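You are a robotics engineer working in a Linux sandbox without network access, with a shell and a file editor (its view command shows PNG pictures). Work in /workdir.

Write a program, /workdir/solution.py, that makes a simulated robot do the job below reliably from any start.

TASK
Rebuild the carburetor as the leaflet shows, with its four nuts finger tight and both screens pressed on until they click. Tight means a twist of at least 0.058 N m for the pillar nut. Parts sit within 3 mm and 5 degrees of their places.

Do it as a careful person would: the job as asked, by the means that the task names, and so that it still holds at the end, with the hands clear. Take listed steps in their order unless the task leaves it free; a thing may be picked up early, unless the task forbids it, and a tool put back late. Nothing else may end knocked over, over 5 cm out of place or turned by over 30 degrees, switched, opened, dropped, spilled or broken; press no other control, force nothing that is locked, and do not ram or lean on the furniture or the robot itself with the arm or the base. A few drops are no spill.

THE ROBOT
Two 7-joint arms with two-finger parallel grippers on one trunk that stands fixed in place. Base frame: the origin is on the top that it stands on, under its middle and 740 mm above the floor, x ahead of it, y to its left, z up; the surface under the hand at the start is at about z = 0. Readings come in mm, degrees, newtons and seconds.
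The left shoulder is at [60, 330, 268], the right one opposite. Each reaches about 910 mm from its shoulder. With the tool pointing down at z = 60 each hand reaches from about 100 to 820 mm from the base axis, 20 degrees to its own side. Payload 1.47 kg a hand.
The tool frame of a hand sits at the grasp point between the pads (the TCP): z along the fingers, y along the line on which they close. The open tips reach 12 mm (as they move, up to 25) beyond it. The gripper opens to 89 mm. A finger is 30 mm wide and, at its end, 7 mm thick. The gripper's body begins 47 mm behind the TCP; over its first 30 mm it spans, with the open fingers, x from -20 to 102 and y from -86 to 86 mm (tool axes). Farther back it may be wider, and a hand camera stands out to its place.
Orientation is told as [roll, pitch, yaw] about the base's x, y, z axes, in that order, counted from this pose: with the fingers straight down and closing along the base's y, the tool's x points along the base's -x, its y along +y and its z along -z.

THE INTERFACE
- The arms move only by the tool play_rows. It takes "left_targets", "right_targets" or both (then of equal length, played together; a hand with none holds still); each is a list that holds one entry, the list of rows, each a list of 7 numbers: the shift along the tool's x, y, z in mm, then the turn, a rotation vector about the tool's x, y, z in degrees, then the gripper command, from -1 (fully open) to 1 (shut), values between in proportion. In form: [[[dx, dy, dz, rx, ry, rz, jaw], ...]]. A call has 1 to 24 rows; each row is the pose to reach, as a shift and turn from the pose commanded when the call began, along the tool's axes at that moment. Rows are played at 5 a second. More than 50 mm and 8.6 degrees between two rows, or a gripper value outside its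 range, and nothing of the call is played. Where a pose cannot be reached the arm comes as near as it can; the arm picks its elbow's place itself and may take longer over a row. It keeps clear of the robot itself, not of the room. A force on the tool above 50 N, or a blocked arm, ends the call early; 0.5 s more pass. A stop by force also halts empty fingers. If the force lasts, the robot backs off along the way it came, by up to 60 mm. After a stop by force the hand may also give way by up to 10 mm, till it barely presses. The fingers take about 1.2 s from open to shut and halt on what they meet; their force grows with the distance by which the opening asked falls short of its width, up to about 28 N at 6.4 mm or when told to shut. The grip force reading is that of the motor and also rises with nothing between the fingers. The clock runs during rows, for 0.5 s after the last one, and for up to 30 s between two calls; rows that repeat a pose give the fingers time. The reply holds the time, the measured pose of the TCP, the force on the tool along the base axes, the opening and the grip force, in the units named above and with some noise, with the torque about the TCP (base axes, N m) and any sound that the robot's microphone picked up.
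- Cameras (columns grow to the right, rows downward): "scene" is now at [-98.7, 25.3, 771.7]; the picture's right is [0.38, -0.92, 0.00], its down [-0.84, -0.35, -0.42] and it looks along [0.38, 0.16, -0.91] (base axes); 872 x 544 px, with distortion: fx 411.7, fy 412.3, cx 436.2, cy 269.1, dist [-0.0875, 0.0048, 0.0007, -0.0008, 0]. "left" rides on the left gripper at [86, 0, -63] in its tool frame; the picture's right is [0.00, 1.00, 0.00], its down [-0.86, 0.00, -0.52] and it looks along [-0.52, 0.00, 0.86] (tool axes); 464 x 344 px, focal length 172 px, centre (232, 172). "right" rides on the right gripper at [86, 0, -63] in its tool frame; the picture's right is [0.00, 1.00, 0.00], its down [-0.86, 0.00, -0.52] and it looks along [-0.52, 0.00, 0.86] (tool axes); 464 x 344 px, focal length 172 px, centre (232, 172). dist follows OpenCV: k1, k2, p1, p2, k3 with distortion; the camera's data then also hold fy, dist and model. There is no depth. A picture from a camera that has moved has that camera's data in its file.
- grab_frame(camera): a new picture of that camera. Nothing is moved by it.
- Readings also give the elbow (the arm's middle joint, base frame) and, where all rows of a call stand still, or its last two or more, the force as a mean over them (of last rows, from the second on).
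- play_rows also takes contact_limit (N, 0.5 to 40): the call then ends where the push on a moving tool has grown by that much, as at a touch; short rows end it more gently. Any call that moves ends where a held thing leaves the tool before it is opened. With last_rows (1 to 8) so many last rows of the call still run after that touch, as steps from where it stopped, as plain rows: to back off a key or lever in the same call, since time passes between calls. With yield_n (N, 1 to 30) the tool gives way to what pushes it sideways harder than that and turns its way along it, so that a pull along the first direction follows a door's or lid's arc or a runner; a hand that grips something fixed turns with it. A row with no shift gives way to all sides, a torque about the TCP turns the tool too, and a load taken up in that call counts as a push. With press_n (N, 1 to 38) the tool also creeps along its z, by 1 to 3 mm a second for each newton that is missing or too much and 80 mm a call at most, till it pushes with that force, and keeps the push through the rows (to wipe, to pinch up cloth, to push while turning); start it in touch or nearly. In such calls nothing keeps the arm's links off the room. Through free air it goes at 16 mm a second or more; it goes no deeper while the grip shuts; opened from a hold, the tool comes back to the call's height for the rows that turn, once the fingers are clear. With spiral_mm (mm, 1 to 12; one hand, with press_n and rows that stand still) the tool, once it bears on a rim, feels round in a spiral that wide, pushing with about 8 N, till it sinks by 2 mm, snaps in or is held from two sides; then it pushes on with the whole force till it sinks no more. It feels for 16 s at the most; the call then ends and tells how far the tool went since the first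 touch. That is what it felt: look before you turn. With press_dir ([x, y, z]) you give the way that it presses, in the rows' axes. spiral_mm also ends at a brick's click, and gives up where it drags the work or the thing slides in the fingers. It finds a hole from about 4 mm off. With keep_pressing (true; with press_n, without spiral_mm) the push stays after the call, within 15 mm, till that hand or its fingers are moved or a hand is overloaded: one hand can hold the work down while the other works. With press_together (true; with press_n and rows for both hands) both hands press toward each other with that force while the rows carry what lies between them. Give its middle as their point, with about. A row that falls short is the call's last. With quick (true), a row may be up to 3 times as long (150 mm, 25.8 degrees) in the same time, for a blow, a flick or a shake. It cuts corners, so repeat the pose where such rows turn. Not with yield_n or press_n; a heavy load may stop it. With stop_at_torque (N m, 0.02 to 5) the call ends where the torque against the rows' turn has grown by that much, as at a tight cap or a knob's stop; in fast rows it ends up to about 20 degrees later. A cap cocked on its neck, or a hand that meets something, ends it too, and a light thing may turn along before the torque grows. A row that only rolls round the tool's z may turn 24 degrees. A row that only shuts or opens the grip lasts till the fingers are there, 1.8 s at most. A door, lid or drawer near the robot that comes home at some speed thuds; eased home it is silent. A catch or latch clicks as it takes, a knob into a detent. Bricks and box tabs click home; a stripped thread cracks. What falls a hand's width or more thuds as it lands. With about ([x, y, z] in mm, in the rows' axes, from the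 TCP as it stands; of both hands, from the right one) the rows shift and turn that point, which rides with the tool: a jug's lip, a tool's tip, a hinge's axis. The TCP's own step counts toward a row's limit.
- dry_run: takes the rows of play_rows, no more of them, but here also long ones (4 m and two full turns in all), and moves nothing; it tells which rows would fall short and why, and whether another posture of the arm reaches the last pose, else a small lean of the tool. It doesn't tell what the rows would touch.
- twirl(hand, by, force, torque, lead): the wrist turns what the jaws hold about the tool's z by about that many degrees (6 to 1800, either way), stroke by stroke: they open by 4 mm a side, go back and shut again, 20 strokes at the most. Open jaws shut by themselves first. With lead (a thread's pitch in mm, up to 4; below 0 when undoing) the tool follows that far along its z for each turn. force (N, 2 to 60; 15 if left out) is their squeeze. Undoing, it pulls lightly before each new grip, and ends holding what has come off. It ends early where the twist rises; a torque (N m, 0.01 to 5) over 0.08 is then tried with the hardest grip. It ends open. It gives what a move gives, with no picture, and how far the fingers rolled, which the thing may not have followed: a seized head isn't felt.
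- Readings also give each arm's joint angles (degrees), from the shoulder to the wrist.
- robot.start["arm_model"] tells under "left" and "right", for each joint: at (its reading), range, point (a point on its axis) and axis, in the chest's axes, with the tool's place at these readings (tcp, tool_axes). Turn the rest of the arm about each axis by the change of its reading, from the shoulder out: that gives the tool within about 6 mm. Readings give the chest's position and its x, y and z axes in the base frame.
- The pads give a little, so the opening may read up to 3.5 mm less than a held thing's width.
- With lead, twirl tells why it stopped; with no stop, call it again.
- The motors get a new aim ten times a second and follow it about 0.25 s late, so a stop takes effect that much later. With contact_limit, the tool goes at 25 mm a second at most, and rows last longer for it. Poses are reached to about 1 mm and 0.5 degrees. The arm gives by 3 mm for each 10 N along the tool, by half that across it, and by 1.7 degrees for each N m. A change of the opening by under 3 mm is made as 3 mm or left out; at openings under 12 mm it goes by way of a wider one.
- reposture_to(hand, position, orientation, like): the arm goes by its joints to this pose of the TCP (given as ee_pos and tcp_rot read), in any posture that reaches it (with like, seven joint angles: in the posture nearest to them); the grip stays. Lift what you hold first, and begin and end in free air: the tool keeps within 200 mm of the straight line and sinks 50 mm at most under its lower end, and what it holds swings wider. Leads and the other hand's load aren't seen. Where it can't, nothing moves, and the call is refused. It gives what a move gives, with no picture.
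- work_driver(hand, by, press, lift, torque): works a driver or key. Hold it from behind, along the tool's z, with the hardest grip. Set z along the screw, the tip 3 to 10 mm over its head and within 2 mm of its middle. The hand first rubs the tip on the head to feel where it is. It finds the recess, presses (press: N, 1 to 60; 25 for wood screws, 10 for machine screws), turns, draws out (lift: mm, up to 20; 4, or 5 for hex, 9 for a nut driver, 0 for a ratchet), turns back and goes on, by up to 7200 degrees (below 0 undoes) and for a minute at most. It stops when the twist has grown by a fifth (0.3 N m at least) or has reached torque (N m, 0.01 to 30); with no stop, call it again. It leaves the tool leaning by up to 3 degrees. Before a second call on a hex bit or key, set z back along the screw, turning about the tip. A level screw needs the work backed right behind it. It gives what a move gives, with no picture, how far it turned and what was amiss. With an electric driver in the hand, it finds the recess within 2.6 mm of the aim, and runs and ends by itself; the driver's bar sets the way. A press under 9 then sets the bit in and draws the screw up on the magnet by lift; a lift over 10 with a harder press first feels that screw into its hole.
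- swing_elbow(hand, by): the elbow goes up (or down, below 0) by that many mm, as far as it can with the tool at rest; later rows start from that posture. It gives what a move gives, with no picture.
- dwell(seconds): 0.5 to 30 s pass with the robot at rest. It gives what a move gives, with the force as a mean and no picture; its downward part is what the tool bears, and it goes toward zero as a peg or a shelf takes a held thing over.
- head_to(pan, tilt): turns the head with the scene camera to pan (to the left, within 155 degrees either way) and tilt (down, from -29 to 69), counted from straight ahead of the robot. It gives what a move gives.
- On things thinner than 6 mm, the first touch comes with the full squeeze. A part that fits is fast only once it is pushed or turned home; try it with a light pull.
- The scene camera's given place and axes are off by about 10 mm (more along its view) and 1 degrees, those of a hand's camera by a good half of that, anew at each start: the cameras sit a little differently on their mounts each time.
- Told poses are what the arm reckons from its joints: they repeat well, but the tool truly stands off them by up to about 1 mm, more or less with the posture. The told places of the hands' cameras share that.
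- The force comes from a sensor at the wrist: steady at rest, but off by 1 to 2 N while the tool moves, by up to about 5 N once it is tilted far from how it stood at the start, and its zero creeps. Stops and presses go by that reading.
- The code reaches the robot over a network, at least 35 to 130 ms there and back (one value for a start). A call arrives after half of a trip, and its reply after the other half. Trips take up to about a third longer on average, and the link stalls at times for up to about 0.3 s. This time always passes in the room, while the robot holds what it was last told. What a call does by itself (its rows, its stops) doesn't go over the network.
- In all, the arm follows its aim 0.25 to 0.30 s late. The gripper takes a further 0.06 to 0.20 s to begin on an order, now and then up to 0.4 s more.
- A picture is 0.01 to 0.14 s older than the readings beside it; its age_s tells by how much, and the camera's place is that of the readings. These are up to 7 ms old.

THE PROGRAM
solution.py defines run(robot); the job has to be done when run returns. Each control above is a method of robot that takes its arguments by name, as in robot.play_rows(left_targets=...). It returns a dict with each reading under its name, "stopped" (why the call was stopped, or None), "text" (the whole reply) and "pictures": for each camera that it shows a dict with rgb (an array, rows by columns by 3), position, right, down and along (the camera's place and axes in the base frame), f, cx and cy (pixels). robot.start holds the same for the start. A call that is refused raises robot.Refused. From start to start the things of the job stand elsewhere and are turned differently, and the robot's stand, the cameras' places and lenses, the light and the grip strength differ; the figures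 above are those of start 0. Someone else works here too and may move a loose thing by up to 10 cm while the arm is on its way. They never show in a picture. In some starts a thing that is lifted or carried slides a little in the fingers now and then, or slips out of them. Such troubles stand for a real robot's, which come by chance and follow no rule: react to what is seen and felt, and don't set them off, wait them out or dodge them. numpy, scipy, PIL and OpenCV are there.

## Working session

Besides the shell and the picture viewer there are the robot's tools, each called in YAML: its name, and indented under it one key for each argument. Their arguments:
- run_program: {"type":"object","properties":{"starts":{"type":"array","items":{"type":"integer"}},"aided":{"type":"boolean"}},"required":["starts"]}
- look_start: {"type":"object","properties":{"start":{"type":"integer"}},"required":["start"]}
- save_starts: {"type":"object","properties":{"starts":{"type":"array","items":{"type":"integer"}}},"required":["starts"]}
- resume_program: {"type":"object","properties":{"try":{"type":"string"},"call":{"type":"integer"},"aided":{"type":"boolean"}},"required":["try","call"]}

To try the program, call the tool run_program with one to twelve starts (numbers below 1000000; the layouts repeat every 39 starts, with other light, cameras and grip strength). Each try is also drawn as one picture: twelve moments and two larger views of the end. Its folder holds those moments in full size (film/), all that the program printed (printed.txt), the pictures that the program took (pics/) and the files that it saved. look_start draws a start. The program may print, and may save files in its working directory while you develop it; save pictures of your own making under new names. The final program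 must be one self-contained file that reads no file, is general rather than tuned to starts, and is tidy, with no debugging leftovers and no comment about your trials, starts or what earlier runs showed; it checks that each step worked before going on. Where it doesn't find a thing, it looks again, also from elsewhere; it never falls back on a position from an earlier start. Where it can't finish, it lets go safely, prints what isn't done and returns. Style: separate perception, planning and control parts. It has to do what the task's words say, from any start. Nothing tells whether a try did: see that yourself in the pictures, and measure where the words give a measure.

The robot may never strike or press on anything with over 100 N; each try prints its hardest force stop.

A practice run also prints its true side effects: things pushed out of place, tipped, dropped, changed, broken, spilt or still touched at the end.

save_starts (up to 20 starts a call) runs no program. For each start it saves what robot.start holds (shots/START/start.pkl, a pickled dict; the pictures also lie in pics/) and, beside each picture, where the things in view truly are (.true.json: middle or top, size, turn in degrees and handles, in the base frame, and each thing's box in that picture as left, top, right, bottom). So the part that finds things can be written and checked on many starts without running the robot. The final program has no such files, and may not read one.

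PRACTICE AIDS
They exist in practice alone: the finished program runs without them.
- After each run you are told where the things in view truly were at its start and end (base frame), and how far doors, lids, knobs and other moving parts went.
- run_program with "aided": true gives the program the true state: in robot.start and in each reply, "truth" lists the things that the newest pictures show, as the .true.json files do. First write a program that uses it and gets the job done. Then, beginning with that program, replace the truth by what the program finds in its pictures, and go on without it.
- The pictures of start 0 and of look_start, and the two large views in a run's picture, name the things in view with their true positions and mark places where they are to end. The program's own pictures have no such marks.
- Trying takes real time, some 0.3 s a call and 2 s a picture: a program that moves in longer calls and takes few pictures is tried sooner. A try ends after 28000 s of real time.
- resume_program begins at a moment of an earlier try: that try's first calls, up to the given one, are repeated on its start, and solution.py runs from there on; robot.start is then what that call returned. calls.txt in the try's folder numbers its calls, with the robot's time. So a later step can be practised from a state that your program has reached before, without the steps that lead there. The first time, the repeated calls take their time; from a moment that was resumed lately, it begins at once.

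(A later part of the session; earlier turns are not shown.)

```bash
cd /workdir/dev; sed -n 341,660p p4_plan.py
```

```text
HOLDS = {CHOKE: Hold(37.5, (1, 25), 13),
         BOOSTER: Hold(37.5, (1, 23), 12, (0, 15, 30, 150, 165, 180, 195, 210, 330, 345)),
         EMULSION: Hold(10, (34, 48), 32),
         JET: Hold(8, (15, 28), 16),
         FLOAT: Hold(28, (3, 23), 14, (0, 180)),
         SPRING: Hold(15, (1, 20), 10.5),
         PLUNGER: Hold(10.6, (26, 36), 26.5, floor=12),
         COVER: Hold(22, (7, 23), 9, (0, 180), floor=6, along=21),
         TRUMPET: Hold(48.5, (33, 36), 22, floor=5),
         NUT: Hold(12, (5, 46), 35, tuple(range(0, 360, 60))),
         SCREEN: Hold(56, (1, 11), 3.5, squeeze=4.5, narrowest=54)}
OTHER_HOLDS = {BOOSTER: Hold(46, (1, 23), 12, (45, 60, 75, 90, 105, 120, 135, 225, 240, 255, 270, 285, 300, 315), narrowest=37.5),
               FLOAT: Hold(66, (3, 22), 14, (90, 270)),
               NUT: Hold(13.8, (20, 46), 35, tuple(range(30, 360, 60)), narrowest=12)}


@dataclass(frozen=True, eq=False)
class Seat:
    """Where a part goes on the body. The heights are those of its foot."""
    kind: Kind
    at: tuple
    home: float
    enters: float = 0.0   # where it meets the rim, or the studs
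    hover: float = STUD_TOP + 9
    yaw: float = 0.0
    proud: float = 0.0    # how far over its home it stays until it is fastened

    @property
    def rests(self):
        return self.home + self.proud

    @property
    def let_go(self):
        """The height at which the hand lets go: where the part rests, or where the fingertips come near the body."""
        return max(self.rests, 1.5 - HOLDS[self.kind].tips)

    @property
    def bottoms_out(self):
        return self.let_go == self.rests

    @property
    def deepest(self):
        """The height down to which the hand feels its way."""
        return self.let_go - 2.5 * self.bottoms_out

    @property
    def deep_enough(self):
        return self.let_go + (3.5 if self.bottoms_out else 2)

    @property
    def past_rim(self):
        """The height down to which the hand goes very gently, since a touch on the rim may cock the part."""
        return max(self.enters - 4, self.deep_enough + 1)

    def pose(self, body, z):
        return body @ shift(*self.at, z) @ turn(z=self.yaw)


FEELING_PATTERN = [np.eye(4), *(turn(z=a) @ shift(r) @ turn(z=-a) for r, angles in (
    (1.2, (0, 180, 60, 240, 120, 300)), (2.3, range(15, 360, 36))) for a in angles)]
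BELL_TOP = COVER_THICK + 36
DOME_TOP = BELL_TOP + 17
NUT_HEIGHT = 49.0
FINGER_TIGHT = 0.1    # N m
STEPS = [[Seat(CHOKE, at, -51) for at in BARRELS],
         [Seat(BOOSTER, at, -25) for at in BARRELS],
         [Seat(EMULSION, at, -49) for at in MAIN_WELLS],
         [Seat(JET, at, -29) for at in IDLE_WELLS],
         [Seat(FLOAT, CHAMBER, -35, yaw=90)],
         [Seat(SPRING, PUMP_WELL, -44)],
         [Seat(PLUNGER, PUMP_WELL, -24)],
         [Seat(COVER, (0, 0), 0, STUD_TOP, STUD_TOP + 14)],
         [Seat(TRUMPET, at, COVER_THICK, STUD_TOP, 33) for at in BARRELS],
         [Seat(NUT, at, COVER_THICK + FLANGE_THICK, STUD_TOP, 40, proud=5) for at in STUDS],
         [Seat(SCREEN, at, BELL_TOP - 8, BELL_TOP, 66, proud=1) for at in BARRELS]]


@dataclass(frozen=True, eq=False)
class Pick:
    """One way to take hold of a part."""
    cost: float
    chain: Chain
    part: Thing
    hold: Hold
    grip: np.ndarray      # the tool's pose in the part's frame
    posture: np.ndarray
    lead: np.ndarray      # the straight step by which the hand comes and goes

    def pose(self, share=0.0):
        """The tool's pose at the part, or that share of the lead away from it."""
        return shift(*share * self.lead) @ self.part.pose @ self.grip


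@dataclass(frozen=True, eq=False)
class Transfer:
    """One way to take a part from where it is to a goal."""
    cost: float
    pick: Pick
    goal: np.ndarray      # the part's pose at the end
    posture: np.ndarray

    @property
    def end(self):
        return self.goal @ self.pick.grip


class Push(Transfer):
    """A transfer in which the part slides over the bench in front of the fingertips."""


def grips_from_above(hold):
    """For each turn of the hand, a stack of poses of the tool in a part's frame, and their costs."""
    return [(hand_at(hold.along, 0, hold.tips + tip_reach(hold.width), yaw)[None], np.zeros(1)) for yaw in hold.yaws]


def slanted_grips(hold, yaws, slants, rests):
    """Grips that lean round the closing axis and keep the fingertips off the bench in each resting pose."""
    line = np.arange(hold.zone[0], hold.zone[1] + 0.1, 0.5)
    across, up = (grid.ravel() for grid in np.meshgrid(np.arange(-20, 20.1, 1), np.arange(-8, hold.zone[1] + 14, 1)))
    patch, grips = np.round(across / 5) + 100 * np.round(up / 5), []
    for yaw in yaws:
        for slant in slants:
            axes = hand_at(hold.along, 0, 0, yaw) @ turn(y=slant)
            tips = carry(shift(hold.along) @ turn(z=yaw), np.c_[across, 0 * up, up])
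            corners = tips + np.array([-15.5, 15.5])[:, None, None] * axes[:3, 0]
            clear = (corners[..., 2].min(0) > hold.floor + 1.5) | (hold.floor == 0)
            for rest in rests:
                clear &= (carry(rest, corners)[..., 2].min(0) > 1.4) & ((rest @ axes)[2, 2] < -0.3)
            on_pad = (np.c_[0 * line + hold.along, 0 * line, line] - tips[:, None]) @ axes[:3, :3]
            bears = (np.abs(on_pad[..., 0]) < 14) & (on_pad[..., 2] < -1) & (on_pad[..., 2] > -24)
            length = bears.sum(1) / 2
            margin = np.minimum(15 - np.abs(on_pad[..., 0]), -on_pad[..., 2]).max(1)
            cost = 2 * strain(length, min(10, np.ptp(line)), 1.5) + 2 * strain(margin, 7, 1.2) + abs(slant) / 40
            cost = np.where(clear, cost + 0.5 - up / 100 + np.abs(across) / 100, np.inf)
            order = np.argsort(cost)[:np.isfinite(cost).sum()]
            best = order[np.unique(patch[order], return_index=True)[1]]
            if len(best):
                poses = np.array([pose_of(tip, axes[:3, :3]) for tip in tips[best]])
                grips.append((poses @ shift(z=-tip_reach(hold.width)), cost[best]))
    return grips


def plan_lead(room, chain, part, hold, grasp):
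    """The cost of the best straight step that frees the hand and the part for rising, and that step."""
    skin, load = hand_skin(hold.open_gap), carry(inverse(grasp) @ part.pose, part.shape.core)
    racks = [thing for thing in room.things if thing is not part and not has_room(part.shape, part.pose, [thing])]
    tips = carry(grasp, [(x, 0, tip_reach(hold.width)) for x in (-15.5, 15.5)])
    leads = []
    for slope in (0, 0.5, 1) if lean(grasp) > 10 and not racks else (0,):
        way = unit((1 - slope) * UP - slope * grasp[:3, 2])
        lead = way * (max((carry(grasp, load) @ way).max() - (tips @ way).min(), 0) + 16)
        steps = [*np.outer((0, 0.33, 0.67), lead), *(lead + np.outer((0, 30, 60, 100), UP))]
        poses = np.array([shift(*step) @ grasp for step in steps])
        cost = room.hand_cost(chain, poses, skin, leave_out=[part]).max() + room.best_posture(chain, poses[4])[1] / 2
        cost += room.part_cost(poses[1:], load, [part, *racks]).max()
        leads.append((cost + slope / 4, lead))
    return min(leads, key=lambda lead: lead[0])


def plan_picks(room, chain, part, hold, grips, most):
    """The best ways in which an arm can take hold of a part, one at most for each turn of the hand."""
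    skin, options, picks = hand_skin(hold.open_gap), [], []
    for poses, costs in grips:
        posture, strained = room.best_posture(chain, part.pose @ poses[costs.argmin()])
        if strained < np.inf:
            total = costs + strained + room.hand_cost(chain, part.pose @ poses, skin[::5], leave_out=[part])
            options += [(total[k], costs[k], poses[k]) for k in np.argsort(total)[:2] if total[k] < np.inf]
    for _, cost, grip in sorted(options, key=lambda option: option[0])[:6 * most]:
        if len(picks) < most and all(effort(grip, pick.grip, np.inf, 1) > 1 for pick in picks):
            posture, strained = room.best_posture(chain, part.pose @ grip)
            tight, lead = plan_lead(room, chain, part, hold, part.pose @ grip)
            if strained + tight < np.inf:
                picks.append(Pick(cost + strained + tight, chain, part, hold, grip, posture, lead))
    return picks


def plan_transfers(room, chains, part, hold, grips, goals, most=24):
    """The ways to take a part to one of some poses. chains gives a cost for the use of each arm."""
    skin, known, found = hand_skin(hold.open_gap), {}, []

    def reach(chain, pose):
        key = chain, (pose.round(2) + 0.0).tobytes()
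        if key not in known:
            posture, cost = room.best_posture(chain, pose)
            corridor = np.array([pose, raised(pose, 20), raised(pose, 40)])
            if cost < np.inf:
                cost += room.hand_cost(chain, corridor, skin, leave_out=[part]).max()
            if cost < np.inf:
                cost += room.best_posture(chain, corridor[-1])[1] / 2
            known[key] = posture, cost
        return known[key]

    for chain, extra in chains.items():
        for pick in plan_picks(room, chain, part, hold, grips, most):
            for goal, goal_cost in goals:
                posture, cost = reach(chain, goal @ pick.grip)
                if cost < np.inf:
                    cost += extra + pick.cost + goal_cost + abs(posture[6] - pick.posture[6]) / 240
                    found.append(Transfer(cost, pick, goal, posture))
    return found


def free_spots(room, part, near, count=4):
    """Open places on the bench, each with a cost, where a part can be put down and taken again from above."""
    cells = room.bench_cells(room.body.pose[:2, 3] + (0, 20), np.array([210, 380])) * [1, 1, 0] + [0, 0, 5]
    others = [room.body, room.pole, room.leaflet, room.bench, *(thing for thing in room.things if thing is not part)]
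    free = np.min([thing.distance(cells) - 45 * (thing.kind is None) for thing in others], axis=0) - part.shape.radius
    radii = np.array([np.linalg.norm(cells[:, :2] - chain.shoulder[:2], axis=1) for chain in room.columns])
    cost = 4 * strain(free, 45, 4) + 3 * strain(radii.min(0), 290, 230) + 3 * strain(-radii.min(0), -560, -660)
    cost += np.linalg.norm(cells[:, :2] - near, axis=1) / 200
    spots = []
    while len(spots) < count and cost.min() < np.inf:
        k = cost.argmin()
        spots.append((shift(*cells[k, :2]), cost[k]))
        cost[np.linalg.norm(cells - cells[k], axis=1) < 90] = np.inf
    return spots


def open_goals(room, part, rest, near=None):
    """Poses, each with a cost, in which a part can be put down to rest like that."""
    spots = free_spots(room, part, part.pose[:2, 3] if near is None else near)
    return [(spot @ turn(z=yaw) @ rest, cost) for spot, cost in spots for yaw in range(0, 360, 45)]


def sidelong_grips(part, spare, step):
    """For an upright part: its holds, each with grips from all round, and the pose in which it is put down."""
    options = []
    for hold in (replace(holds[part.kind], spare=spare) for holds in (HOLDS, OTHER_HOLDS) if part.kind in holds):
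        yaws = [yaw + more for yaw in hold.yaws for more in range(0, 15, step) if not more or (yaw + 15) % 360 in hold.yaws]
        options.append((hold, slanted_grips(hold, yaws, np.arange(-70, 71, 14 if step > 7 else 7), [np.eye(4)])))
    return options, shift(-hold.along)


def righting_grips(part, spare, step):
    """The same for standing up a part that lies on its side, or for laying down one that stands on its head."""
    hold, on_side = replace({**HOLDS, **OTHER_HOLDS}[part.kind], spare=spare), lean(part.pose) > 45
    rest = np.eye(4) if on_side else part.shape.resting(*part.kind.falls[0])
    lying = part.pose if on_side else rest
    across = lying[:3, :3].T @ np.cross(UP, lying[:3, 2])
    yaws = np.degrees(np.arctan2(across[1], across[0])) + np.array([90, -90])
    slants = np.outer((1, -1), np.arange(27, 72, 0.6 * step) + 90 * (not on_side)).ravel()
    return [(hold, slanted_grips(hold, yaws, slants, [part.pose, rest]))], rest


PUSHING_RUN = 5.0


def pushing_grips(part, hold, bearing):
    """Poses of the tool, in a part's frame, from which the fingers can push or draw it toward a bearing, and their costs."""
    skin = hand_skin(hold.width)
    asides, slants = (grid.ravel() for grid in np.meshgrid((0, 15, -15, 180, 165, 195), np.arange(-70, 71, 7)))
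    ways = about_z(np.radians(bearing + wrap(asides, 180)))[:, :, 0]
    poses = np.array([hand_at(*part.middle - way * (part.shape.span + 40), bearing + aside) @ turn(y=slant)
                      for way, aside, slant in zip(ways, asides, slants)]) @ shift(z=-tip_reach(hold.width))
    poses[:, 2, 3] += hold.tips - carry(poses, skin)[..., 2].min(1)
    for _ in range(8):
        fingers = carry(poses, skin[skin[:, 2] > -15])
        gaps = part.distance(fingers)
        poses[:, :3, 3] += ways * (gaps.min(1, keepdims=True) - PUSHING_RUN)
    touching = fingers[np.arange(len(poses)), gaps.argmin(1)]
    downward = part.distance(touching + UP) - part.distance(touching)
    meets = np.min([part.distance(fingers + run * ways[:, None]).min(1) for run in PUSHING_RUN + np.arange(1, 6)], axis=0) < 0
    good = meets & (part.distance(carry(poses, skin)).min(1) > PUSHING_RUN - 1)
    toppling = np.maximum(touching[:, 2] / part.shape.bounds.half[:2].min() - 1, 0)
    costs = np.abs(wrap(asides, 180)) / 15 + np.abs(slants) / 70 + 8 * downward ** 2 + 5 * toppling
    return inverse(part.pose) @ poses[good], costs[good]


def plan_pushes(room, chains, part):
    """The ways to push a part that no hand can get round to where there is more room."""
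    def openness(step):
        walls = [room.body, room.leaflet, room.pole, *room.columns.values()]
        return np.sort([wall.distance(part.middle + step) for wall in walls])[:2] @ (1.3, 1)

    hold = Hold(20 * (part.kind in LARGE_KINDS), (0, 0), 2.0, spare=0)
    skin, found = hand_skin(hold.width), []
    for bearing in range(0, 360, 10):
        steps = np.outer((10, 20, 28, 36, 44, 54, 66, 80), turn(z=bearing)[:3, 0])
        goals = np.array([shift(*step) @ part.pose for step in steps])
        slides = room.part_cost(raised(goals, 1), part.shape.core, [part])
        gains = np.array([openness(step - PUSHING_RUN * unit(step)) - openness(0) for step in steps])
        losses = np.where((gains > 2) & (np.arange(len(steps)) > 1), -12 * np.tanh(gains / 18), np.inf)
        grips, costs = pushing_grips(part, hold, bearing)
        if (np.maximum.accumulate(slides) + losses).min() == np.inf or not len(grips):
            continue
        for chain, extra in chains.items():
            def worth(grips, skin):
                tight = np.array([room.hand_cost(chain, goal @ grips, skin, leave_out=[part]) for goal in goals])
                return np.maximum.accumulate(tight / 3 + slides[:, None]) + losses[:, None]

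            rough = worth(grips, skin[::5]).min(0) + costs
            options = [(grips[[k]], costs[[k]]) for k in np.argsort(rough)[:8] if rough[k] < np.inf]
            for pick in plan_picks(room, chain, part, hold, options, 3):
                exact = worth(pick.grip[None], skin)[:, 0]
                posture, cost = room.best_posture(chain, goals[exact.argmin()] @ pick.grip)
                if cost + exact.min() < np.inf:
                    found.append(Push(extra + pick.cost + cost + exact.min(), pick, goals[exact.argmin()], posture))
    return found


def plan_detours(room, chains, part):
    """The ways to take a part to an open spot. Where room is short, narrower grips are tried, and then pushes."""
    found = []
    for spare, step in ((13, 15), (7, 5)):
        if all(transfer.pick.cost > 6 for transfer in found):
            options, rest = (sidelong_grips if part.upright else righting_grips)(part, spare, step)
            goals = open_goals(room, part, rest)
            found += [transfer for hold, grips in options for transfer in plan_transfers(room, chains, part, hold, grips, goals, 6)]
    if all(transfer.pick.cost > 8 for transfer in found):
        found += plan_pushes(room, {chain: cost + 10 for chain, cost in chains.items()}, part)
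    return found
```

```bash
cd /workdir/dev; cat p5_arm.py p6_crew.py
```

```text
# ======================================================================================
# Control
# ======================================================================================

ROW_SHIFT, ROW_TURN, ROWS_A_CALL = 48.0, 7.4, 24


class Setback(Exception):
    """A step did not work as it should."""


class Lost(Setback):
    """A part is no longer where it was thought to be."""

    def __init__(self, part, near, what):
        super().__init__(f"the {part.kind.name} {what}")
        self.part, self.near = part, np.array(near[:2])


@dataclass
class Load:
    """A part between the fingers."""
    part: Thing
    pose: np.ndarray      # in the tool frame
    width: float


class Arm:
    """One arm with its gripper and its camera."""

    def __init__(self, robot, side):
        self.robot, self.side = robot, side
        self.chain = Chain(robot.start["arm_model"][side], np.array(robot.start["chest position"], float))
        self.mount, self.white, self.load = CAMERA_MOUNT, np.zeros(3), None
        self.read(robot.start)
        self.jaw = 1 - 2 * min(self.gap / FULL_GAP, 1.0)

    def read(self, reply, ordered=None):
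        """Takes in a reply. The measured pose scatters round the commanded one, so that is only eased toward it."""
        reading = {name: np.array(reply[f"{self.side}_{name}"], float)
                   for name in ("ee_pos", "tcp_rot", "ft_force", "ft_torque", "finger_gap", "joint angles")}
        axes = Rotation.from_euler("xyz", reading["tcp_rot"], degrees=True).as_matrix()
        self.pose = pose_of(reading["ee_pos"], axes) @ HAND_DOWN
        on_track = ordered is not None and not reply["stopped"] and effort(ordered, self.pose, 3, 1.5) < 1
        self.commanded = between(ordered, self.pose, 0.3) if on_track else self.pose
        self.force, self.torque = reading["ft_force"], reading["ft_torque"]
        self.gap, self.posture = float(reading["finger_gap"]), reading["joint angles"]
        return reply

    def order(self, control, **arguments):
        try:
            return control(**arguments)
        except self.robot.Refused as refusal:
            raise Setback(f"the {self.side} arm refused: {refusal}") from refusal

    def rows(self, poses):
        steps = [inverse(self.commanded) @ pose for pose in poses]
        return {f"{self.side}_targets": [[[*map(float, np.r_[step[:3, 3], rotation_vector(step)]), float(self.jaw)]
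                                          for step in steps]]}

    def play(self, poses, **options):
        reply = self.read(self.order(self.robot.play_rows, **self.rows(poses), **options), poses[-1])
        if self.load and (self.gap < self.load.width - 5 or "left the tool" in (reply["stopped"] or "")):
            load, self.load = self.load, None
            raise Lost(load.part, (self.pose @ load.pose)[:3, 3], "slipped out of the fingers")
        return reply

    def skin(self, gap=None):
        """Points all over the hand, at any opening up to the given one, and over what it holds."""
        skin = hand_skin(round(self.gap))
        if gap is not None:
            skin = np.vstack([skin, hand_skin(round(gap))])
        return np.vstack([skin, carry(self.load.pose, self.load.part.shape.bounds.skin(12))]) if self.load else skin

    def follow(self, corners, pace=1.0, gap=None, **options):
        """Moves through corner poses, easing in and out. Returns why it was stopped, if it was."""
        if gap is not None:
            self.jaw = 1 - 2 * min(gap / FULL_GAP, 1.0)
        corners = [self.commanded, *corners]
        marks = np.cumsum([0] + [effort(a, b, ROW_SHIFT * pace, ROW_TURN) + 1e-6 for a, b in zip(corners, corners[1:])])
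        calls = int(np.ceil(marks[-1] / (ROWS_A_CALL - 4)))
        count = int(np.ceil(marks[-1] / calls)) + (3 if marks[-1] > 0.3 else 1)
        strides = np.minimum(np.minimum((np.arange(count) + 1) / 2, ((count - np.arange(count)) / 3) ** 2), 1)
        for call in range(calls):
            at = marks[-1] * (call + np.cumsum(strides) / strides.sum()) / calls
            legs = np.clip(np.searchsorted(marks, at) - 1, 0, len(corners) - 2)
            poses = [between(corners[k], corners[k + 1], (s - marks[k]) / (marks[k + 1] - marks[k]))
                     for k, s in zip(legs, at)]
            if effort(self.commanded, poses[0], ROW_SHIFT, ROW_TURN) > 1:
                raise Setback(f"the {self.side} arm fell short on its way")
            stopped = self.play(poses, **options)["stopped"]
            if stopped:
                return stopped
        return None

    def move(self, *corners, within=3.0, **options):
        """Moves through free air to the last of some poses."""
        for way in (corners, corners[-1:]):
            stopped = self.follow(way, **options)
            if stopped:
                raise Setback(f"the {self.side} arm was stopped: {stopped}")
            if effort(self.pose, corners[-1], within, max(1.0, within / 2)) < 1:
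                return
            if effort(self.pose, corners[-1], 40, 15) > 1:
                break
        if effort(self.pose, corners[-1], max(within, 3.0), 2.0) > 1:
            note("short", self.pose[:3, 3] - corners[-1][:3, 3], rotation_vector(self.pose @ inverse(corners[-1])), self.posture)
            raise Setback(f"the {self.side} arm fell short of its aim")

    def rise(self, by, pace=0.4):
        self.move(raised(self.commanded, by), pace=pace)

    def set_gap(self, gap):
        self.jaw = 1 - 2 * np.clip(gap / FULL_GAP, 0, 1)
        self.play([self.commanded])

    def let_go(self, spare=9.0):
        width, self.load = self.load.width, None
        self.set_gap(width + spare)

    def feel(self, *corners, limit=4.0, pace=0.04):
        """Moves slowly through some poses. Returns whether a touch ended it."""
        return self.follow(corners, pace, contact_limit=limit) is not None

    def twirl(self, by, torque):
        """Turns a nut clockwise. Returns whether the twist rose to that torque."""
        self.load = None
        reply = self.read(self.order(self.robot.twirl, hand=self.side, by=by, force=15, torque=torque, lead=0.8))
        self.jaw = 1 - 2 * self.gap / FULL_GAP
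        note("  twirl", reply["text"][reply["text"].find("fingers rolled"):].replace("\n", " | ")[:200])
        return "rose to the torque" in (reply["stopped"] or "")

    def press(self, force):
        """Pushes along the fingers with that force. Returns whether something was heard to snap home."""
        return bool(self.play([self.commanded] * 8, press_n=force).get("heard"))

    def reposture(self, posture):
        """Changes to another posture, with the hand ending where it is."""
        angles = Rotation.from_matrix((self.pose @ HAND_DOWN)[:3, :3]).as_euler("xyz", degrees=True)
        self.read(self.order(self.robot.reposture_to, hand=self.side, position=self.pose[:3, 3].tolist(),
                             orientation=angles.tolist(), like=posture.tolist()))

    def reaches(self, *poses):
        try:
            text = self.robot.dry_run(**self.rows(poses))["text"]
        except self.robot.Refused:
            return False
        if "every row is in reach" not in text:
            note("  dry run:", text.replace("\n", " | ")[:230])
        return "every row is in reach" in text

    def look(self, screens=()):
        picture = self.robot.grab_frame(camera=self.side)["pictures"][self.side]
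        told = np.array([picture["right"], picture["down"], picture["along"]], float).T
        tool = pose_of(self.pose[:3, 3], Rotation.from_matrix(told @ CAMERA_MOUNT[:3, :3].T).as_matrix())
        view = View(picture, tool @ self.mount, tool, self.gap)
        view.white, view.screens = self.white, [*view.screens, *screens]
        return view


class Crew:
    """Moves the two arms about the room, one at a time, and looks for things with their cameras."""

    def __init__(self, robot):
        self.robot, self.working = robot, None
        self.arms = [Arm(robot, side) for side in ("left", "right")]
        self.room = Room([arm.chain for arm in self.arms], self.find_body())
        self.hands, self.misses = [], []

    def find_body(self):
        """The body's rough pose, from the first pictures or else from others of the head."""
        def spot(picture):
            axes = np.array([picture["right"], picture["down"], picture["along"]], float).T
            return spot_body(View(picture, pose_of(picture["position"], axes)))

        spots = [spot(picture) for picture in self.robot.start["pictures"].values()]
        for pan in (0, 35, -35, 70):
            if max(score for _, score in spots) > 0.75:
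                break
            self.robot.head_to(pan=pan, tilt=60)
            spots.append(spot(self.robot.grab_frame(camera="scene")["pictures"]["scene"]))
        pose, score = max(spots, key=lambda spot: spot[1])
        if score < 0.55:
            raise Setback("the carburetor's body is nowhere to be seen")
        return shift(*pose[:2, 3], DECK) @ turn(z=heading(pose))

    def call(self, arm):
        """Makes room for an arm by parking the other one."""
        if self.working is not arm:
            self.park(*[other for other in self.arms if other is not arm])
            self.working = arm

    def park(self, arm):
        """Swings an arm out to its own side."""
        bearing = 65 * np.sign(arm.chain.shoulder[1])
        yaw = bearing + np.clip(wrap(heading(arm.pose) - arm.chain.bearing(arm.pose)), -100, 100)
        pose = hand_at(*arm.chain.place(440, bearing, 320), yaw)
        self.steer(arm, pose, self.room.best_posture(arm.chain, pose)[0], within=30)

    def unwind(self, arm):
        """Parks an arm and gives it its most relaxed posture there."""
        self.park(arm)
        posture = self.room.best_posture(arm.chain, arm.pose)[0]
        note("UNWIND", arm.side, arm.posture, posture)
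        if posture is not None and np.abs(posture - arm.posture).max() > 20:
            arm.reposture(posture)

    def travel(self, arm, goal, posture, gap=None, within=3.0):
        self.call(arm)
        self.steer(arm, goal, posture, gap, within)

    def steer(self, arm, goal, posture, gap=None, within=3.0):
        """Takes a hand round all things to a goal, slowly where it starts or ends among them."""
        way = plan_way(self.room, arm.chain, arm.pose, arm.posture, goal, posture, arm.skin(gap), low=bool(arm.load))
        tight_start, tight_end = self.room.cramped(arm.chain, [arm.pose, goal], arm.skin(gap))
        if tight_start:
            arm.move(way[0], pace=0.3)
        arm.move(*way[:len(way) - tight_end], within=min(within, 2) if tight_end else within, gap=gap,
                 pace=0.6 if arm.load else 1.0)
        if tight_end and arm.feel(goal, pace=1.0):
            raise Setback(f"the {arm.side} hand met something on its way down")

    def look(self, arm):
        return arm.look(self.room.screens())

    def look_from(self, arm, stops):
        """Views from some poses, or from as near to them as the hand gets."""
        views = []
        for pose, posture in in_short_order(stops, arm.pose, arm.posture):
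            try:
                self.travel(arm, pose, posture, LOOKING_GAP, within=15)
            except Setback as setback:
                print(f"Setback: {setback}.")
            views.append(self.look(arm))
        return views

    def plan_views(self, cells, need, height=185.0):
        lens = View(self.robot.start["pictures"]["left"], np.eye(4))
        return plan_survey(self.room, [arm.chain for arm in self.hands], lens, cells, need, height)

    def look_at(self, cells, need, heights=(185.0,)):
        """Views that show some places with the needed detail, from the lowest height that gives several."""
        for height in heights:
            tours = self.plan_views(cells, need, height)
            if sum(map(len, tours.values())) > 1:
                break
        arms = sorted(self.hands, key=lambda arm: arm is not self.working)
        return [view for arm in arms for view in self.look_from(arm, tours[arm.chain])]

    def survey(self):
        """Calibrates the hands' cameras on the body and finds all things round it."""
        room, views = self.room, []
        stops = {arm: plan_calibration(room, arm.chain) for arm in self.arms}
        self.hands = [arm for arm in self.arms if len(stops[arm]) >= 4]
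        middle = room.work_area()
        tours = self.plan_views(room.bench_cells(middle, WORK_REACH), 1.3)
        for arm in self.hands:
            close = self.look_from(arm, stops[arm])
            arm.mount, room.body.pose, fit = calibrate(close, room.body.pose)
            arm.white[:] = deck_white(close, room.body.pose)
            note("calibrated", arm.side, len(close), fit, room.body.pose[:2, 3], heading(room.body.pose), len(tours[arm.chain]))
            views += close + self.look_from(arm, tours[arm.chain])
        room.leaflet = Thing(LEAFLET, find_leaflet(views, room.body.pose))
        room.things = take_stock(views, middle - WORK_REACH - 30, middle + WORK_REACH + 30, room.is_bench)
        note("found", len(room.things))
        for kind in PARTS:
            for _ in range(kind.count - room.count(kind)):
                self.accept(self.follow_up(kind, views, middle, WORK_REACH, []))

    def seek(self, kind, near):
        """Looks for one more part of a kind, in ever wider circles round a place."""
        room, views, sightings = self.room, [], []
        for middle, reach in ((near, 110), (near, 250), (room.work_area(), WORK_REACH + 70)):
            views += self.look_at(room.bench_cells(middle, reach), 1.1)
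            if any(sighting.sure for sighting in self.follow_up(kind, views, middle, reach, sightings)):
                break
        if not self.accept(sightings):
            raise Setback(f"one {kind.name} is nowhere to be seen")

    def follow_up(self, kind, views, middle, reach, sightings):
        """Looks closely where some views hint at a part of a kind, and adds what shows there to the sightings."""
        def doubt(at):
            return sum(other is kind and np.hypot(*(at - place)) < 10 for other, place in self.misses)

        room = self.room
        if kind is EMULSION and (racked := in_rack(views, room.things)):
            sightings.append(Sighting(racked[0].middle[:2], 1.0, racked[0]))
            return sightings
        known = [room.body, room.leaflet, *room.things]
        hints = suspects(views, middle - reach - 40, middle + reach + 40, room.is_bench, kind, known)
        hints = [(score - 0.1 * doubt(at), at) for score, at in hints if all(np.hypot(*(at - old.at)) > 12 for old in sightings)]
        for _, at in sorted(hints, key=lambda hint: -hint[0])[:3]:
            close = self.look_at(np.array([[*at, kind.level / 2]]), 3.3, (85.0, 130.0, 185.0))
            score, part = recognise(close or best_views(views, (*at, 10)), kind, at, known, room.is_bench)
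            sightings.append(Sighting(at, score - 0.03 * doubt(at), part))
            if sightings[-1].sure:
                break
        return sightings

    def accept(self, sightings):
        """Takes the best of some sightings for true, if it is likely at all. Returns whether it was."""
        best = max(sightings, key=lambda sighting: sighting.score, default=None)
        if best and best.likely:
            note("FOUND", best.part.kind.name, best.part.middle, round(lean(best.part.pose)), best.score)
            self.room.things.append(best.part)
        return bool(best and best.likely)
```

```bash
cd /workdir/dev; cat p7_job.py
```

```text
class Fitter:
    """Takes the parts one by one and fits them to the body."""

    def __init__(self, crew):
        self.crew, self.room = crew, crew.room
        self.placed, self.last_seen = {}, {}
        self.cover_offset = np.eye(4)
        self.attempt, self.failures = [], []

    def fit(self, seat):
        """Fills a seat and fastens the part there, starting afresh after each setback."""
        setback, setbacks = None, 0
        for _ in range(14):
            try:
                if setback:
                    self.recover(seat, setback)
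                setback = None
                if seat not in self.placed:
                    self.advance(seat)
                if seat in self.placed:
                    return self.fasten(seat)
            except Setback as trouble:
                print(f"Setback: {trouble}.")
                note("SETBACK", self.crew.working.pose[:3, 3], self.crew.working.gap)
                setback, setbacks = trouble, setbacks + 1
                if setbacks > 7:
                    break
        raise Setback(f"the {seat.kind.name} could not be fitted")

    def recover(self, seat, setback):
        """Gets the hand clear and empty, and forgets what is no longer known."""
        arm, room = self.crew.working, self.room
        if isinstance(setback, Lost):
            self.forget(setback.part, setback.near)
        else:
            self.failures += self.attempt
        self.attempt = []
        arm.follow([raised(arm.pose, 45)], pace=0.3)
        if arm.load:
            self.put_aside(arm)
        if isinstance(setback, Lost) and np.hypot(*(setback.near - seat.pose(room.body.pose, 0)[:2, 3])) < 6:
            self.inspect(seat, setback.part)

    def forget(self, part, near):
        """Marks a part as one that has to be found anew near a place."""
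        self.room.things = [thing for thing in self.room.things if thing is not part]
        self.placed = {seat: thing for seat, thing in self.placed.items() if thing is not part}
        self.last_seen[part.kind] = near

    def advance(self, seat):
        """Does what comes next for an empty seat: finds a part, stands it up, moves it aside or mounts it."""
        kind, hold, room = seat.kind, HOLDS[seat.kind], self.room
        parts = [thing for thing in room.things if thing.kind is kind and thing not in self.placed.values()]
        if not parts or kind in self.last_seen:
            near = self.last_seen.pop(kind, room.body.pose[:2, 3])
            return self.crew.seek(kind, near)
        end = seat.pose(room.body.pose, seat.let_go)
        goals = [(end @ turn(z=yaw), 0.0) for yaw in range(0, 360, kind.period if kind.period > 60 else 15)]
        direct = [transfer for part in parts if part.upright
                  for transfer in plan_transfers(room, self.arm_costs(seat), part, hold, grips_from_above(hold), goals)]
        transfer = next(filter(None, map(self.first_workable, self.choices(parts, direct))), None)
        if not transfer:
            self.crew.misses.append((kind, parts[0].middle[:2]))
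            raise Lost(parts[0], parts[0].middle, "can't be reached")
        if isinstance(transfer, Push):
            self.push(transfer)
        elif transfer in direct:
            self.mount(self.pick(transfer), seat, transfer)
        else:
            self.put_down(self.pick(transfer), transfer.goal, transfer.posture)

    def choices(self, parts, direct):
        """Lists of transfers to choose from: easy direct ones, then those by way of an open spot, then pushes."""
        yield [transfer for transfer in direct if transfer.pick.cost < 7]
        later = 2 + min((transfer.cost - transfer.pick.cost for transfer in direct), default=0)
        costs = {chain: cost + later for chain, cost in self.arm_costs().items()}
        for part in parts:
            yield direct + plan_detours(self.room, costs, part)
        for part in parts:
            yield plan_pushes(self.room, costs, part)

    def arm_costs(self, seat=None):
        """For each arm, a cost for a change of arms and for screwing close to its own foot."""
        def cramped(arm):
            return seat and seat.kind is NUT and arm.chain.radius(seat.pose(self.room.body.pose, 0)) < 215

        return {arm.chain: 1.5 * (arm is not self.crew.working) + 3 * bool(cramped(arm)) for arm in self.crew.hands}

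    def arm_of(self, pick):
        return next(arm for arm in self.crew.arms if arm.chain is pick.chain)

    def first_workable(self, transfers):
        """The best of some transfers that a dry run bears out, or None. Those like failed ones come last."""
        def likeness(transfer, others):
            return sum(transfer.pick.chain is chain and effort(bad, pose, 8, 12) < 1
                       for chain, bad in others for pose in (transfer.pick.pose(), transfer.end))

        refused, unwound = [], []
        for transfer in sorted(transfers, key=lambda transfer: transfer.cost + 3 * likeness(transfer, self.failures)):
            if len(refused) < 30 and not likeness(transfer, refused):
                pick, arm = transfer.pick, self.arm_of(transfer.pick)
                self.crew.call(arm)
                snag = self.rehearse(arm, transfer)
                if snag is not None and arm not in unwound and (abs(arm.posture[2]) > 75 or len(refused) > 1):
                    self.crew.unwind(arm)
                    unwound.append(arm)
                    snag = self.rehearse(arm, transfer)
                if snag is None:
                    note("PLAN", pick.part.kind.name, pick.part.pose[:2, 3].round(), arm.side, transfer.cost, pick.cost, "lean", round(lean(pick.pose())), round(lean(transfer.end)), "lead", pick.lead.round(), "gap", pick.hold.open_gap, "to", transfer.goal[:3, 3].round(), arm.posture.round())
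                    self.attempt = [(arm.chain, pick.pose())]
                    return transfer
                refused.append((arm.chain, snag))
        return None

    def rehearse(self, arm, transfer):
        """The pose of a transfer that a dry run doesn't get to, or None if all is in reach."""
        pick, end, skin = transfer.pick, transfer.end, hand_skin(transfer.pick.hold.open_gap)
        there = thinned(plan_way(self.room, arm.chain, arm.pose, arm.posture, pick.pose(1), pick.posture, skin), 10)
        onward = [] if isinstance(transfer, Push) else [pick.pose(1), *thinned(plan_way(
            self.room, arm.chain, pick.pose(1), pick.posture, raised(end, 45), transfer.posture, skin, low=True), 11)]
        if arm.reaches(*there, pick.pose(), *onward, end):
            return None
        return end if arm.reaches(*there, pick.pose()) else pick.pose()

    def push(self, transfer):
        """Slides a part over the bench. It may stray from the fingertips' way, so it is looked for afterwards."""
        pick, arm = transfer.pick, self.arm_of(transfer.pick)
        self.crew.travel(arm, pick.pose(1), pick.posture, pick.hold.open_gap)
        if not arm.feel(pick.pose(), pace=0.08):
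            arm.feel(transfer.end, limit=20)
            note(" pushed", LOG["reply"]["stopped"], arm.pose[:3, 3] - transfer.end[:3, 3])
            arm.move(pick.pose(), pace=0.3)
        arm.move(pick.pose(1), pace=0.3)
        self.failures += self.attempt
        self.forget(pick.part, transfer.goal[:2, 3])

    def pick(self, transfer):
        """Takes a part, and returns the arm that holds it."""
        pick = transfer.pick
        arm, part, hold = self.arm_of(pick), pick.part, pick.hold

        def missed(what):
            self.crew.misses.append((part.kind, part.middle[:2]))
            self.failures += self.attempt
            return Lost(part, part.middle, what)

        self.crew.travel(arm, pick.pose(1), pick.posture, hold.open_gap)
        pose = locate(self.crew.look(arm), part)
        if pose is None:
            raise missed("isn't where it was")
        part.pose = pose
        arm.move(pick.pose(1 - 9 / np.linalg.norm(pick.lead)), pace=0.3)
        if arm.feel(pick.pose(), pace=0.08) and effort(arm.pose, pick.pose(), 3, 90) > 1:
            arm.follow([pick.pose(1)], pace=0.3)
            raise missed("is blocked, or has been moved")
        arm.set_gap(hold.width - hold.squeeze)
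        if arm.gap > hold.width + 1:
            note(" closing again", arm.gap)
            arm.play([raised(arm.commanded, 0.7)] * 4)
        held = inverse(arm.pose) @ part.pose
        held[1, 3] = 0
        note(" gripped", arm.gap, LOG["reply"][arm.side + "_gripper_force"], arm.force, arm.pose[:3, 3] - pick.pose()[:3, 3])
        if not hold.fits(arm.gap):
            arm.set_gap(hold.open_gap)
            arm.follow([pick.pose(1)], pace=0.3)
            raise missed("didn't come between the fingers")
        self.room.things.remove(part)
        arm.load = Load(part, held, arm.gap)
        arm.move(shift(*pick.lead) @ arm.commanded, pace=0.3)
        self.attempt = [(arm.chain, transfer.end)]
        return arm

    def put_aside(self, arm):
        """Puts what a hand holds on an open spot, the same way up as it is held."""
        part, grip = arm.load.part, inverse(arm.load.pose)
        rest = shift(z=part.pose[2, 3]) @ pose_of(axes=part.pose[:3, :3]) if not part.upright else np.eye(4)
        goals = [(self.room.best_posture(arm.chain, goal @ grip), cost, goal)
                 for goal, cost in open_goals(self.room, part, rest, arm.pose[:2, 3])]
        (posture, _), _, goal = min(goals, key=lambda goal: goal[0][1] + goal[1])
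        self.put_down(arm, goal, posture)

    def put_down(self, arm, goal, posture):
        part, end = arm.load.part, goal @ inverse(arm.load.pose)
        self.crew.travel(arm, raised(end, 14), posture)
        arm.feel(raised(end, -4), limit=3)
        part.pose = shift(*(arm.pose @ arm.load.pose)[:2, 3] - goal[:2, 3]) @ goal
        part.shape = part.kind.shape if part.upright else part.kind.shape.fallen
        note(" put down", (arm.pose @ arm.load.pose)[:3, 3] - goal[:3, 3], arm.force)
        arm.let_go(13)
        self.room.things.append(part)
        arm.rise(45)

    def sight_body(self, view):
        """The body's pose as this hand sees it, by the cover once that is on."""
        covered = any(seat.kind is COVER for seat in self.placed)
        shape, offset = (COVER.shape, self.cover_offset) if covered else (BODY, np.eye(4))
        pose = refine([view], shape, self.room.body.pose @ offset, (1.5, 1.5, 0.5, 0, 0, 0.3))
        note(" site", (pose @ inverse(offset))[:3, 3] - self.room.body.pose[:3, 3], support([view], shape, pose)[0])
        return pose @ inverse(offset)

    def mount(self, arm, seat, transfer):
        """Brings the held part over its seat and feels it in."""
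        kind, part, body = seat.kind, arm.load.part, self.room.body.pose
        spin, load = inverse(seat.pose(body, seat.let_go)) @ transfer.goal, arm.load

        def aim(z, offset=np.eye(4)):
            return seat.pose(body, z) @ offset @ spin @ inverse(load.pose)

        def height():
            return (inverse(body) @ arm.pose @ load.pose)[2, 3]

        self.crew.travel(arm, aim(seat.hover) @ shift(-95 * (kind is COVER)), transfer.posture)
        view = self.crew.look(arm)
        LOG["views"][-1].update(kind=kind.name, held=load.pose, role="hover")
        load.pose = locate_in_hand(view, kind.shape, load.pose, kind.period > 60)
        note(" held", load.pose[:3, 3] - LOG["views"][-1]["held"][:3, 3], arm.gap)
        view.screens.append((inverse(view.tool @ load.pose), part.shape.bounds))
        body = self.sight_body(view)
        arm.move(aim(seat.hover), pace=0.3)
        arm.feel(aim(seat.enters + 4), pace=1.0)
        for offset in FEELING_PATTERN:
            if offset is not FEELING_PATTERN[0]:
                clear = max(height() + 1, seat.enters + 2)
                arm.move(raised(arm.commanded, clear - height()), aim(clear, offset), pace=0.1)
            before = np.inf
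            while before - 0.5 > height() > seat.deep_enough:
                before = height()
                if before > seat.past_rim + 1.5:
                    arm.feel(raised(arm.commanded, seat.past_rim - before), limit=3, pace=0.016)
                else:
                    arm.feel(raised(arm.commanded, seat.deepest - before), limit=6)
                note(" lowered", bool(LOG["reply"]["stopped"]), offset[:2, 3], (inverse(seat.pose(body, 0)) @ arm.pose @ load.pose)[:3, 3], arm.force)
            if height() <= seat.deep_enough:
                break
        else:
            raise Setback(f"the {kind.name} doesn't go in")
        self.record(seat, part, spin)
        if kind is NUT:
            return
        arm.let_go()
        if not seat.bottoms_out:
            self.see_sunk(arm, load.width)
        arm.rise(42)
        view = self.crew.look(arm)
        LOG["views"][-1].update(kind=kind.name, seat=seat.pose(body, seat.home) @ spin, role="after")
        if not shows_seated(view, kind, seat.pose(body, seat.home) @ spin):
            raise Lost(part, part.pose[:3, 3], "doesn't show in its seat")
        if kind is COVER:
            self.cover_offset = inverse(body) @ refine([view], COVER.shape, body, (1, 1, 0.2, 0, 0, 0.5))
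            note(" cover offset", self.cover_offset[:3, 3], heading(self.cover_offset))

    def record(self, seat, part, spin=np.eye(4)):
        part.shape, part.pose = seat.kind.shape, seat.pose(self.room.body.pose, seat.home) @ spin
        self.room.things.append(part)
        self.placed[seat] = part
        self.last_seen.pop(seat.kind, None)

    def inspect(self, seat, part):
        """Looks whether a part that was lost right over its seat sits in it after all."""
        pose = seat.pose(self.room.body.pose, seat.home)
        views = self.crew.look_at(np.array([[*pose[:2, 3], DECK + 5]]), 3.3, (DECK + 115, DECK + 150))
        if seat.kind is not NUT and any(shows_seated(view, seat.kind, pose) for view in views):
            self.record(seat, part)

    def see_sunk(self, arm, width):
        """Makes sure that a part which was let go in its hole has sunk below the fingertips."""
        low = arm.pose
        arm.set_gap(width - 5)
        note(" sunk?", width - arm.gap)
        if arm.gap < width - 3:
            return
        arm.set_gap(width + 9)
        arm.move(raised(low, 22), pace=0.3)
        arm.set_gap(width - 14)
        for twist in (5, -5, 0):
            if not arm.feel(raised(low, 1.2), limit=9):
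                return
            arm.follow([raised(arm.pose, -1) @ turn(z=twist), raised(arm.pose, -1)], pace=0.1)
        raise Setback("a part is stuck in the mouth of its hole")

    def fasten(self, seat):
        if seat.kind is NUT:
            self.screw_down(seat)
        elif seat.kind is SCREEN:
            self.press_on(seat)

    def come_over(self, seat, height, gap):
        """Brings the handiest arm's fingertips to a height over a seat, and returns that arm."""
        at, costs, options = seat.pose(self.room.body.pose, height + tip_reach(gap))[:3, 3], self.arm_costs(seat), []
        for arm in self.crew.hands:
            for yaw in range(-180, 180, 15):
                pose = hand_at(*at, heading(arm.pose) + yaw)
                posture, cost = self.room.best_posture(arm.chain, pose)
                options.append((cost + costs[arm.chain] + abs(yaw) / 45, arm, pose, posture))
        _, arm, pose, posture = min(options, key=lambda option: option[0])
        if arm is self.crew.working and effort(arm.pose, pose, 12, 2) < 1:
            arm.move(raised(arm.commanded, at[2] - arm.commanded[2, 3]), pace=0.3, gap=gap)
        else:
            self.crew.travel(arm, pose, posture, gap)
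        return arm

    def touch_top(self, arm, reach):
        """Feels down with the fingertips. Returns the height over the body at which they meet something, or 0."""
        touched = arm.feel(raised(arm.commanded, -reach), limit=3, pace=0.06)
        return touched * (arm.pose[2, 3] - tip_reach(arm.gap) - DECK)

    def screw_down(self, seat):
        """Turns a nut until it is tight, and feels whether it has gone all the way down."""
        arm, hold, nut = self.crew.working, HOLDS[NUT], self.placed[seat]
        if not arm.load:
            arm = self.come_over(seat, seat.rests + NUT_HEIGHT + 18, hold.open_gap)
            if self.touch_top(arm, NUT_HEIGHT + 18 - hold.tips + 2):
                raise Setback("the fingers don't get round a pillar nut")
            arm.set_gap(0)
            if not hold.fits(arm.gap):
                raise Lost(nut, nut.pose[:3, 3], "isn't on its stud")
        start, tight = arm.commanded, False
        for call in range(1, 13):
            tight = arm.twirl(720, FINGER_TIGHT)
            note(" after twirl", arm.pose[:3, 3] - start[:3, 3], wrap(heading(arm.pose) - heading(start)), arm.gap, arm.posture)
            if tight:
                break
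            arm.follow([pose_of(raised(start, -min(call, 2))[:3, 3], arm.pose[:3, :3])])
        arm.follow([raised(arm.pose, 26)], pace=0.3)
        view = self.crew.look(arm)
        shows_seated(view, NUT, nut.pose)
        LOG["views"][-1].update(kind=NUT.name, seat=nut.pose, role="after")
        arm.set_gap(0)
        proud = self.touch_top(arm, 22) - seat.home - NUT_HEIGHT
        note(" nut proud", proud, arm.force)
        arm.follow([raised(arm.pose, 25)], pace=0.3)
        if proud < -4:
            raise Lost(nut, nut.pose[:3, 3], "isn't on its stud")
        if not tight or proud > 2.5:
            raise Setback("a pillar nut isn't screwed home")

    def press_on(self, seat):
        """Presses a screen on its dome until it snaps over the trumpet's rim."""
        arm, screen = self.come_over(seat, DOME_TOP + 18, 20), self.placed[seat]
        top = self.touch_top(arm, 24)
        note(" touched", top)
        if not top:
            raise Lost(screen, screen.pose[:3, 3], "isn't on its trumpet")
        snapped = any(arm.press(force) for force in (14, 21, 28, 35))
        note(" pressed", snapped, arm.pose[2, 3] - tip_reach(arm.gap) - DECK, arm.force, LOG["reply"].get("heard"))
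        arm.follow([raised(arm.pose, 35)], pace=0.3)
        if not snapped:
            raise Setback("a screen doesn't snap on")

    def stand_down(self):
        """Leaves the hands empty and clear of the work."""
        arm = self.crew.working
        try:
            if arm.load:
                arm.follow([raised(arm.pose, 45)], pace=0.3)
                self.put_aside(arm)
            self.crew.park(arm)
        except Setback as setback:
            print(f"Setback: {setback}.")


def run(robot):
    try:
        crew = Crew(robot)
        crew.survey()
    except Setback as setback:
        print(f"Nothing is fitted: {setback}.")
        return
    work(Fitter(crew), [seat for step in STEPS for seat in step])


def work(fitter, seats):
    """Fills the seats in their order, as far as that can be done."""
    for done, seat in enumerate(seats):
        note("checkpoint", fitter)
        try:
            fitter.fit(seat)
        except Setback as setback:
            print(f"Stopped: {setback}. Not done: {', '.join(left.kind.name for left in seats[done:])}.")
            break
    else:
        print("The carburetor is rebuilt.")
    fitter.stand_down()
```

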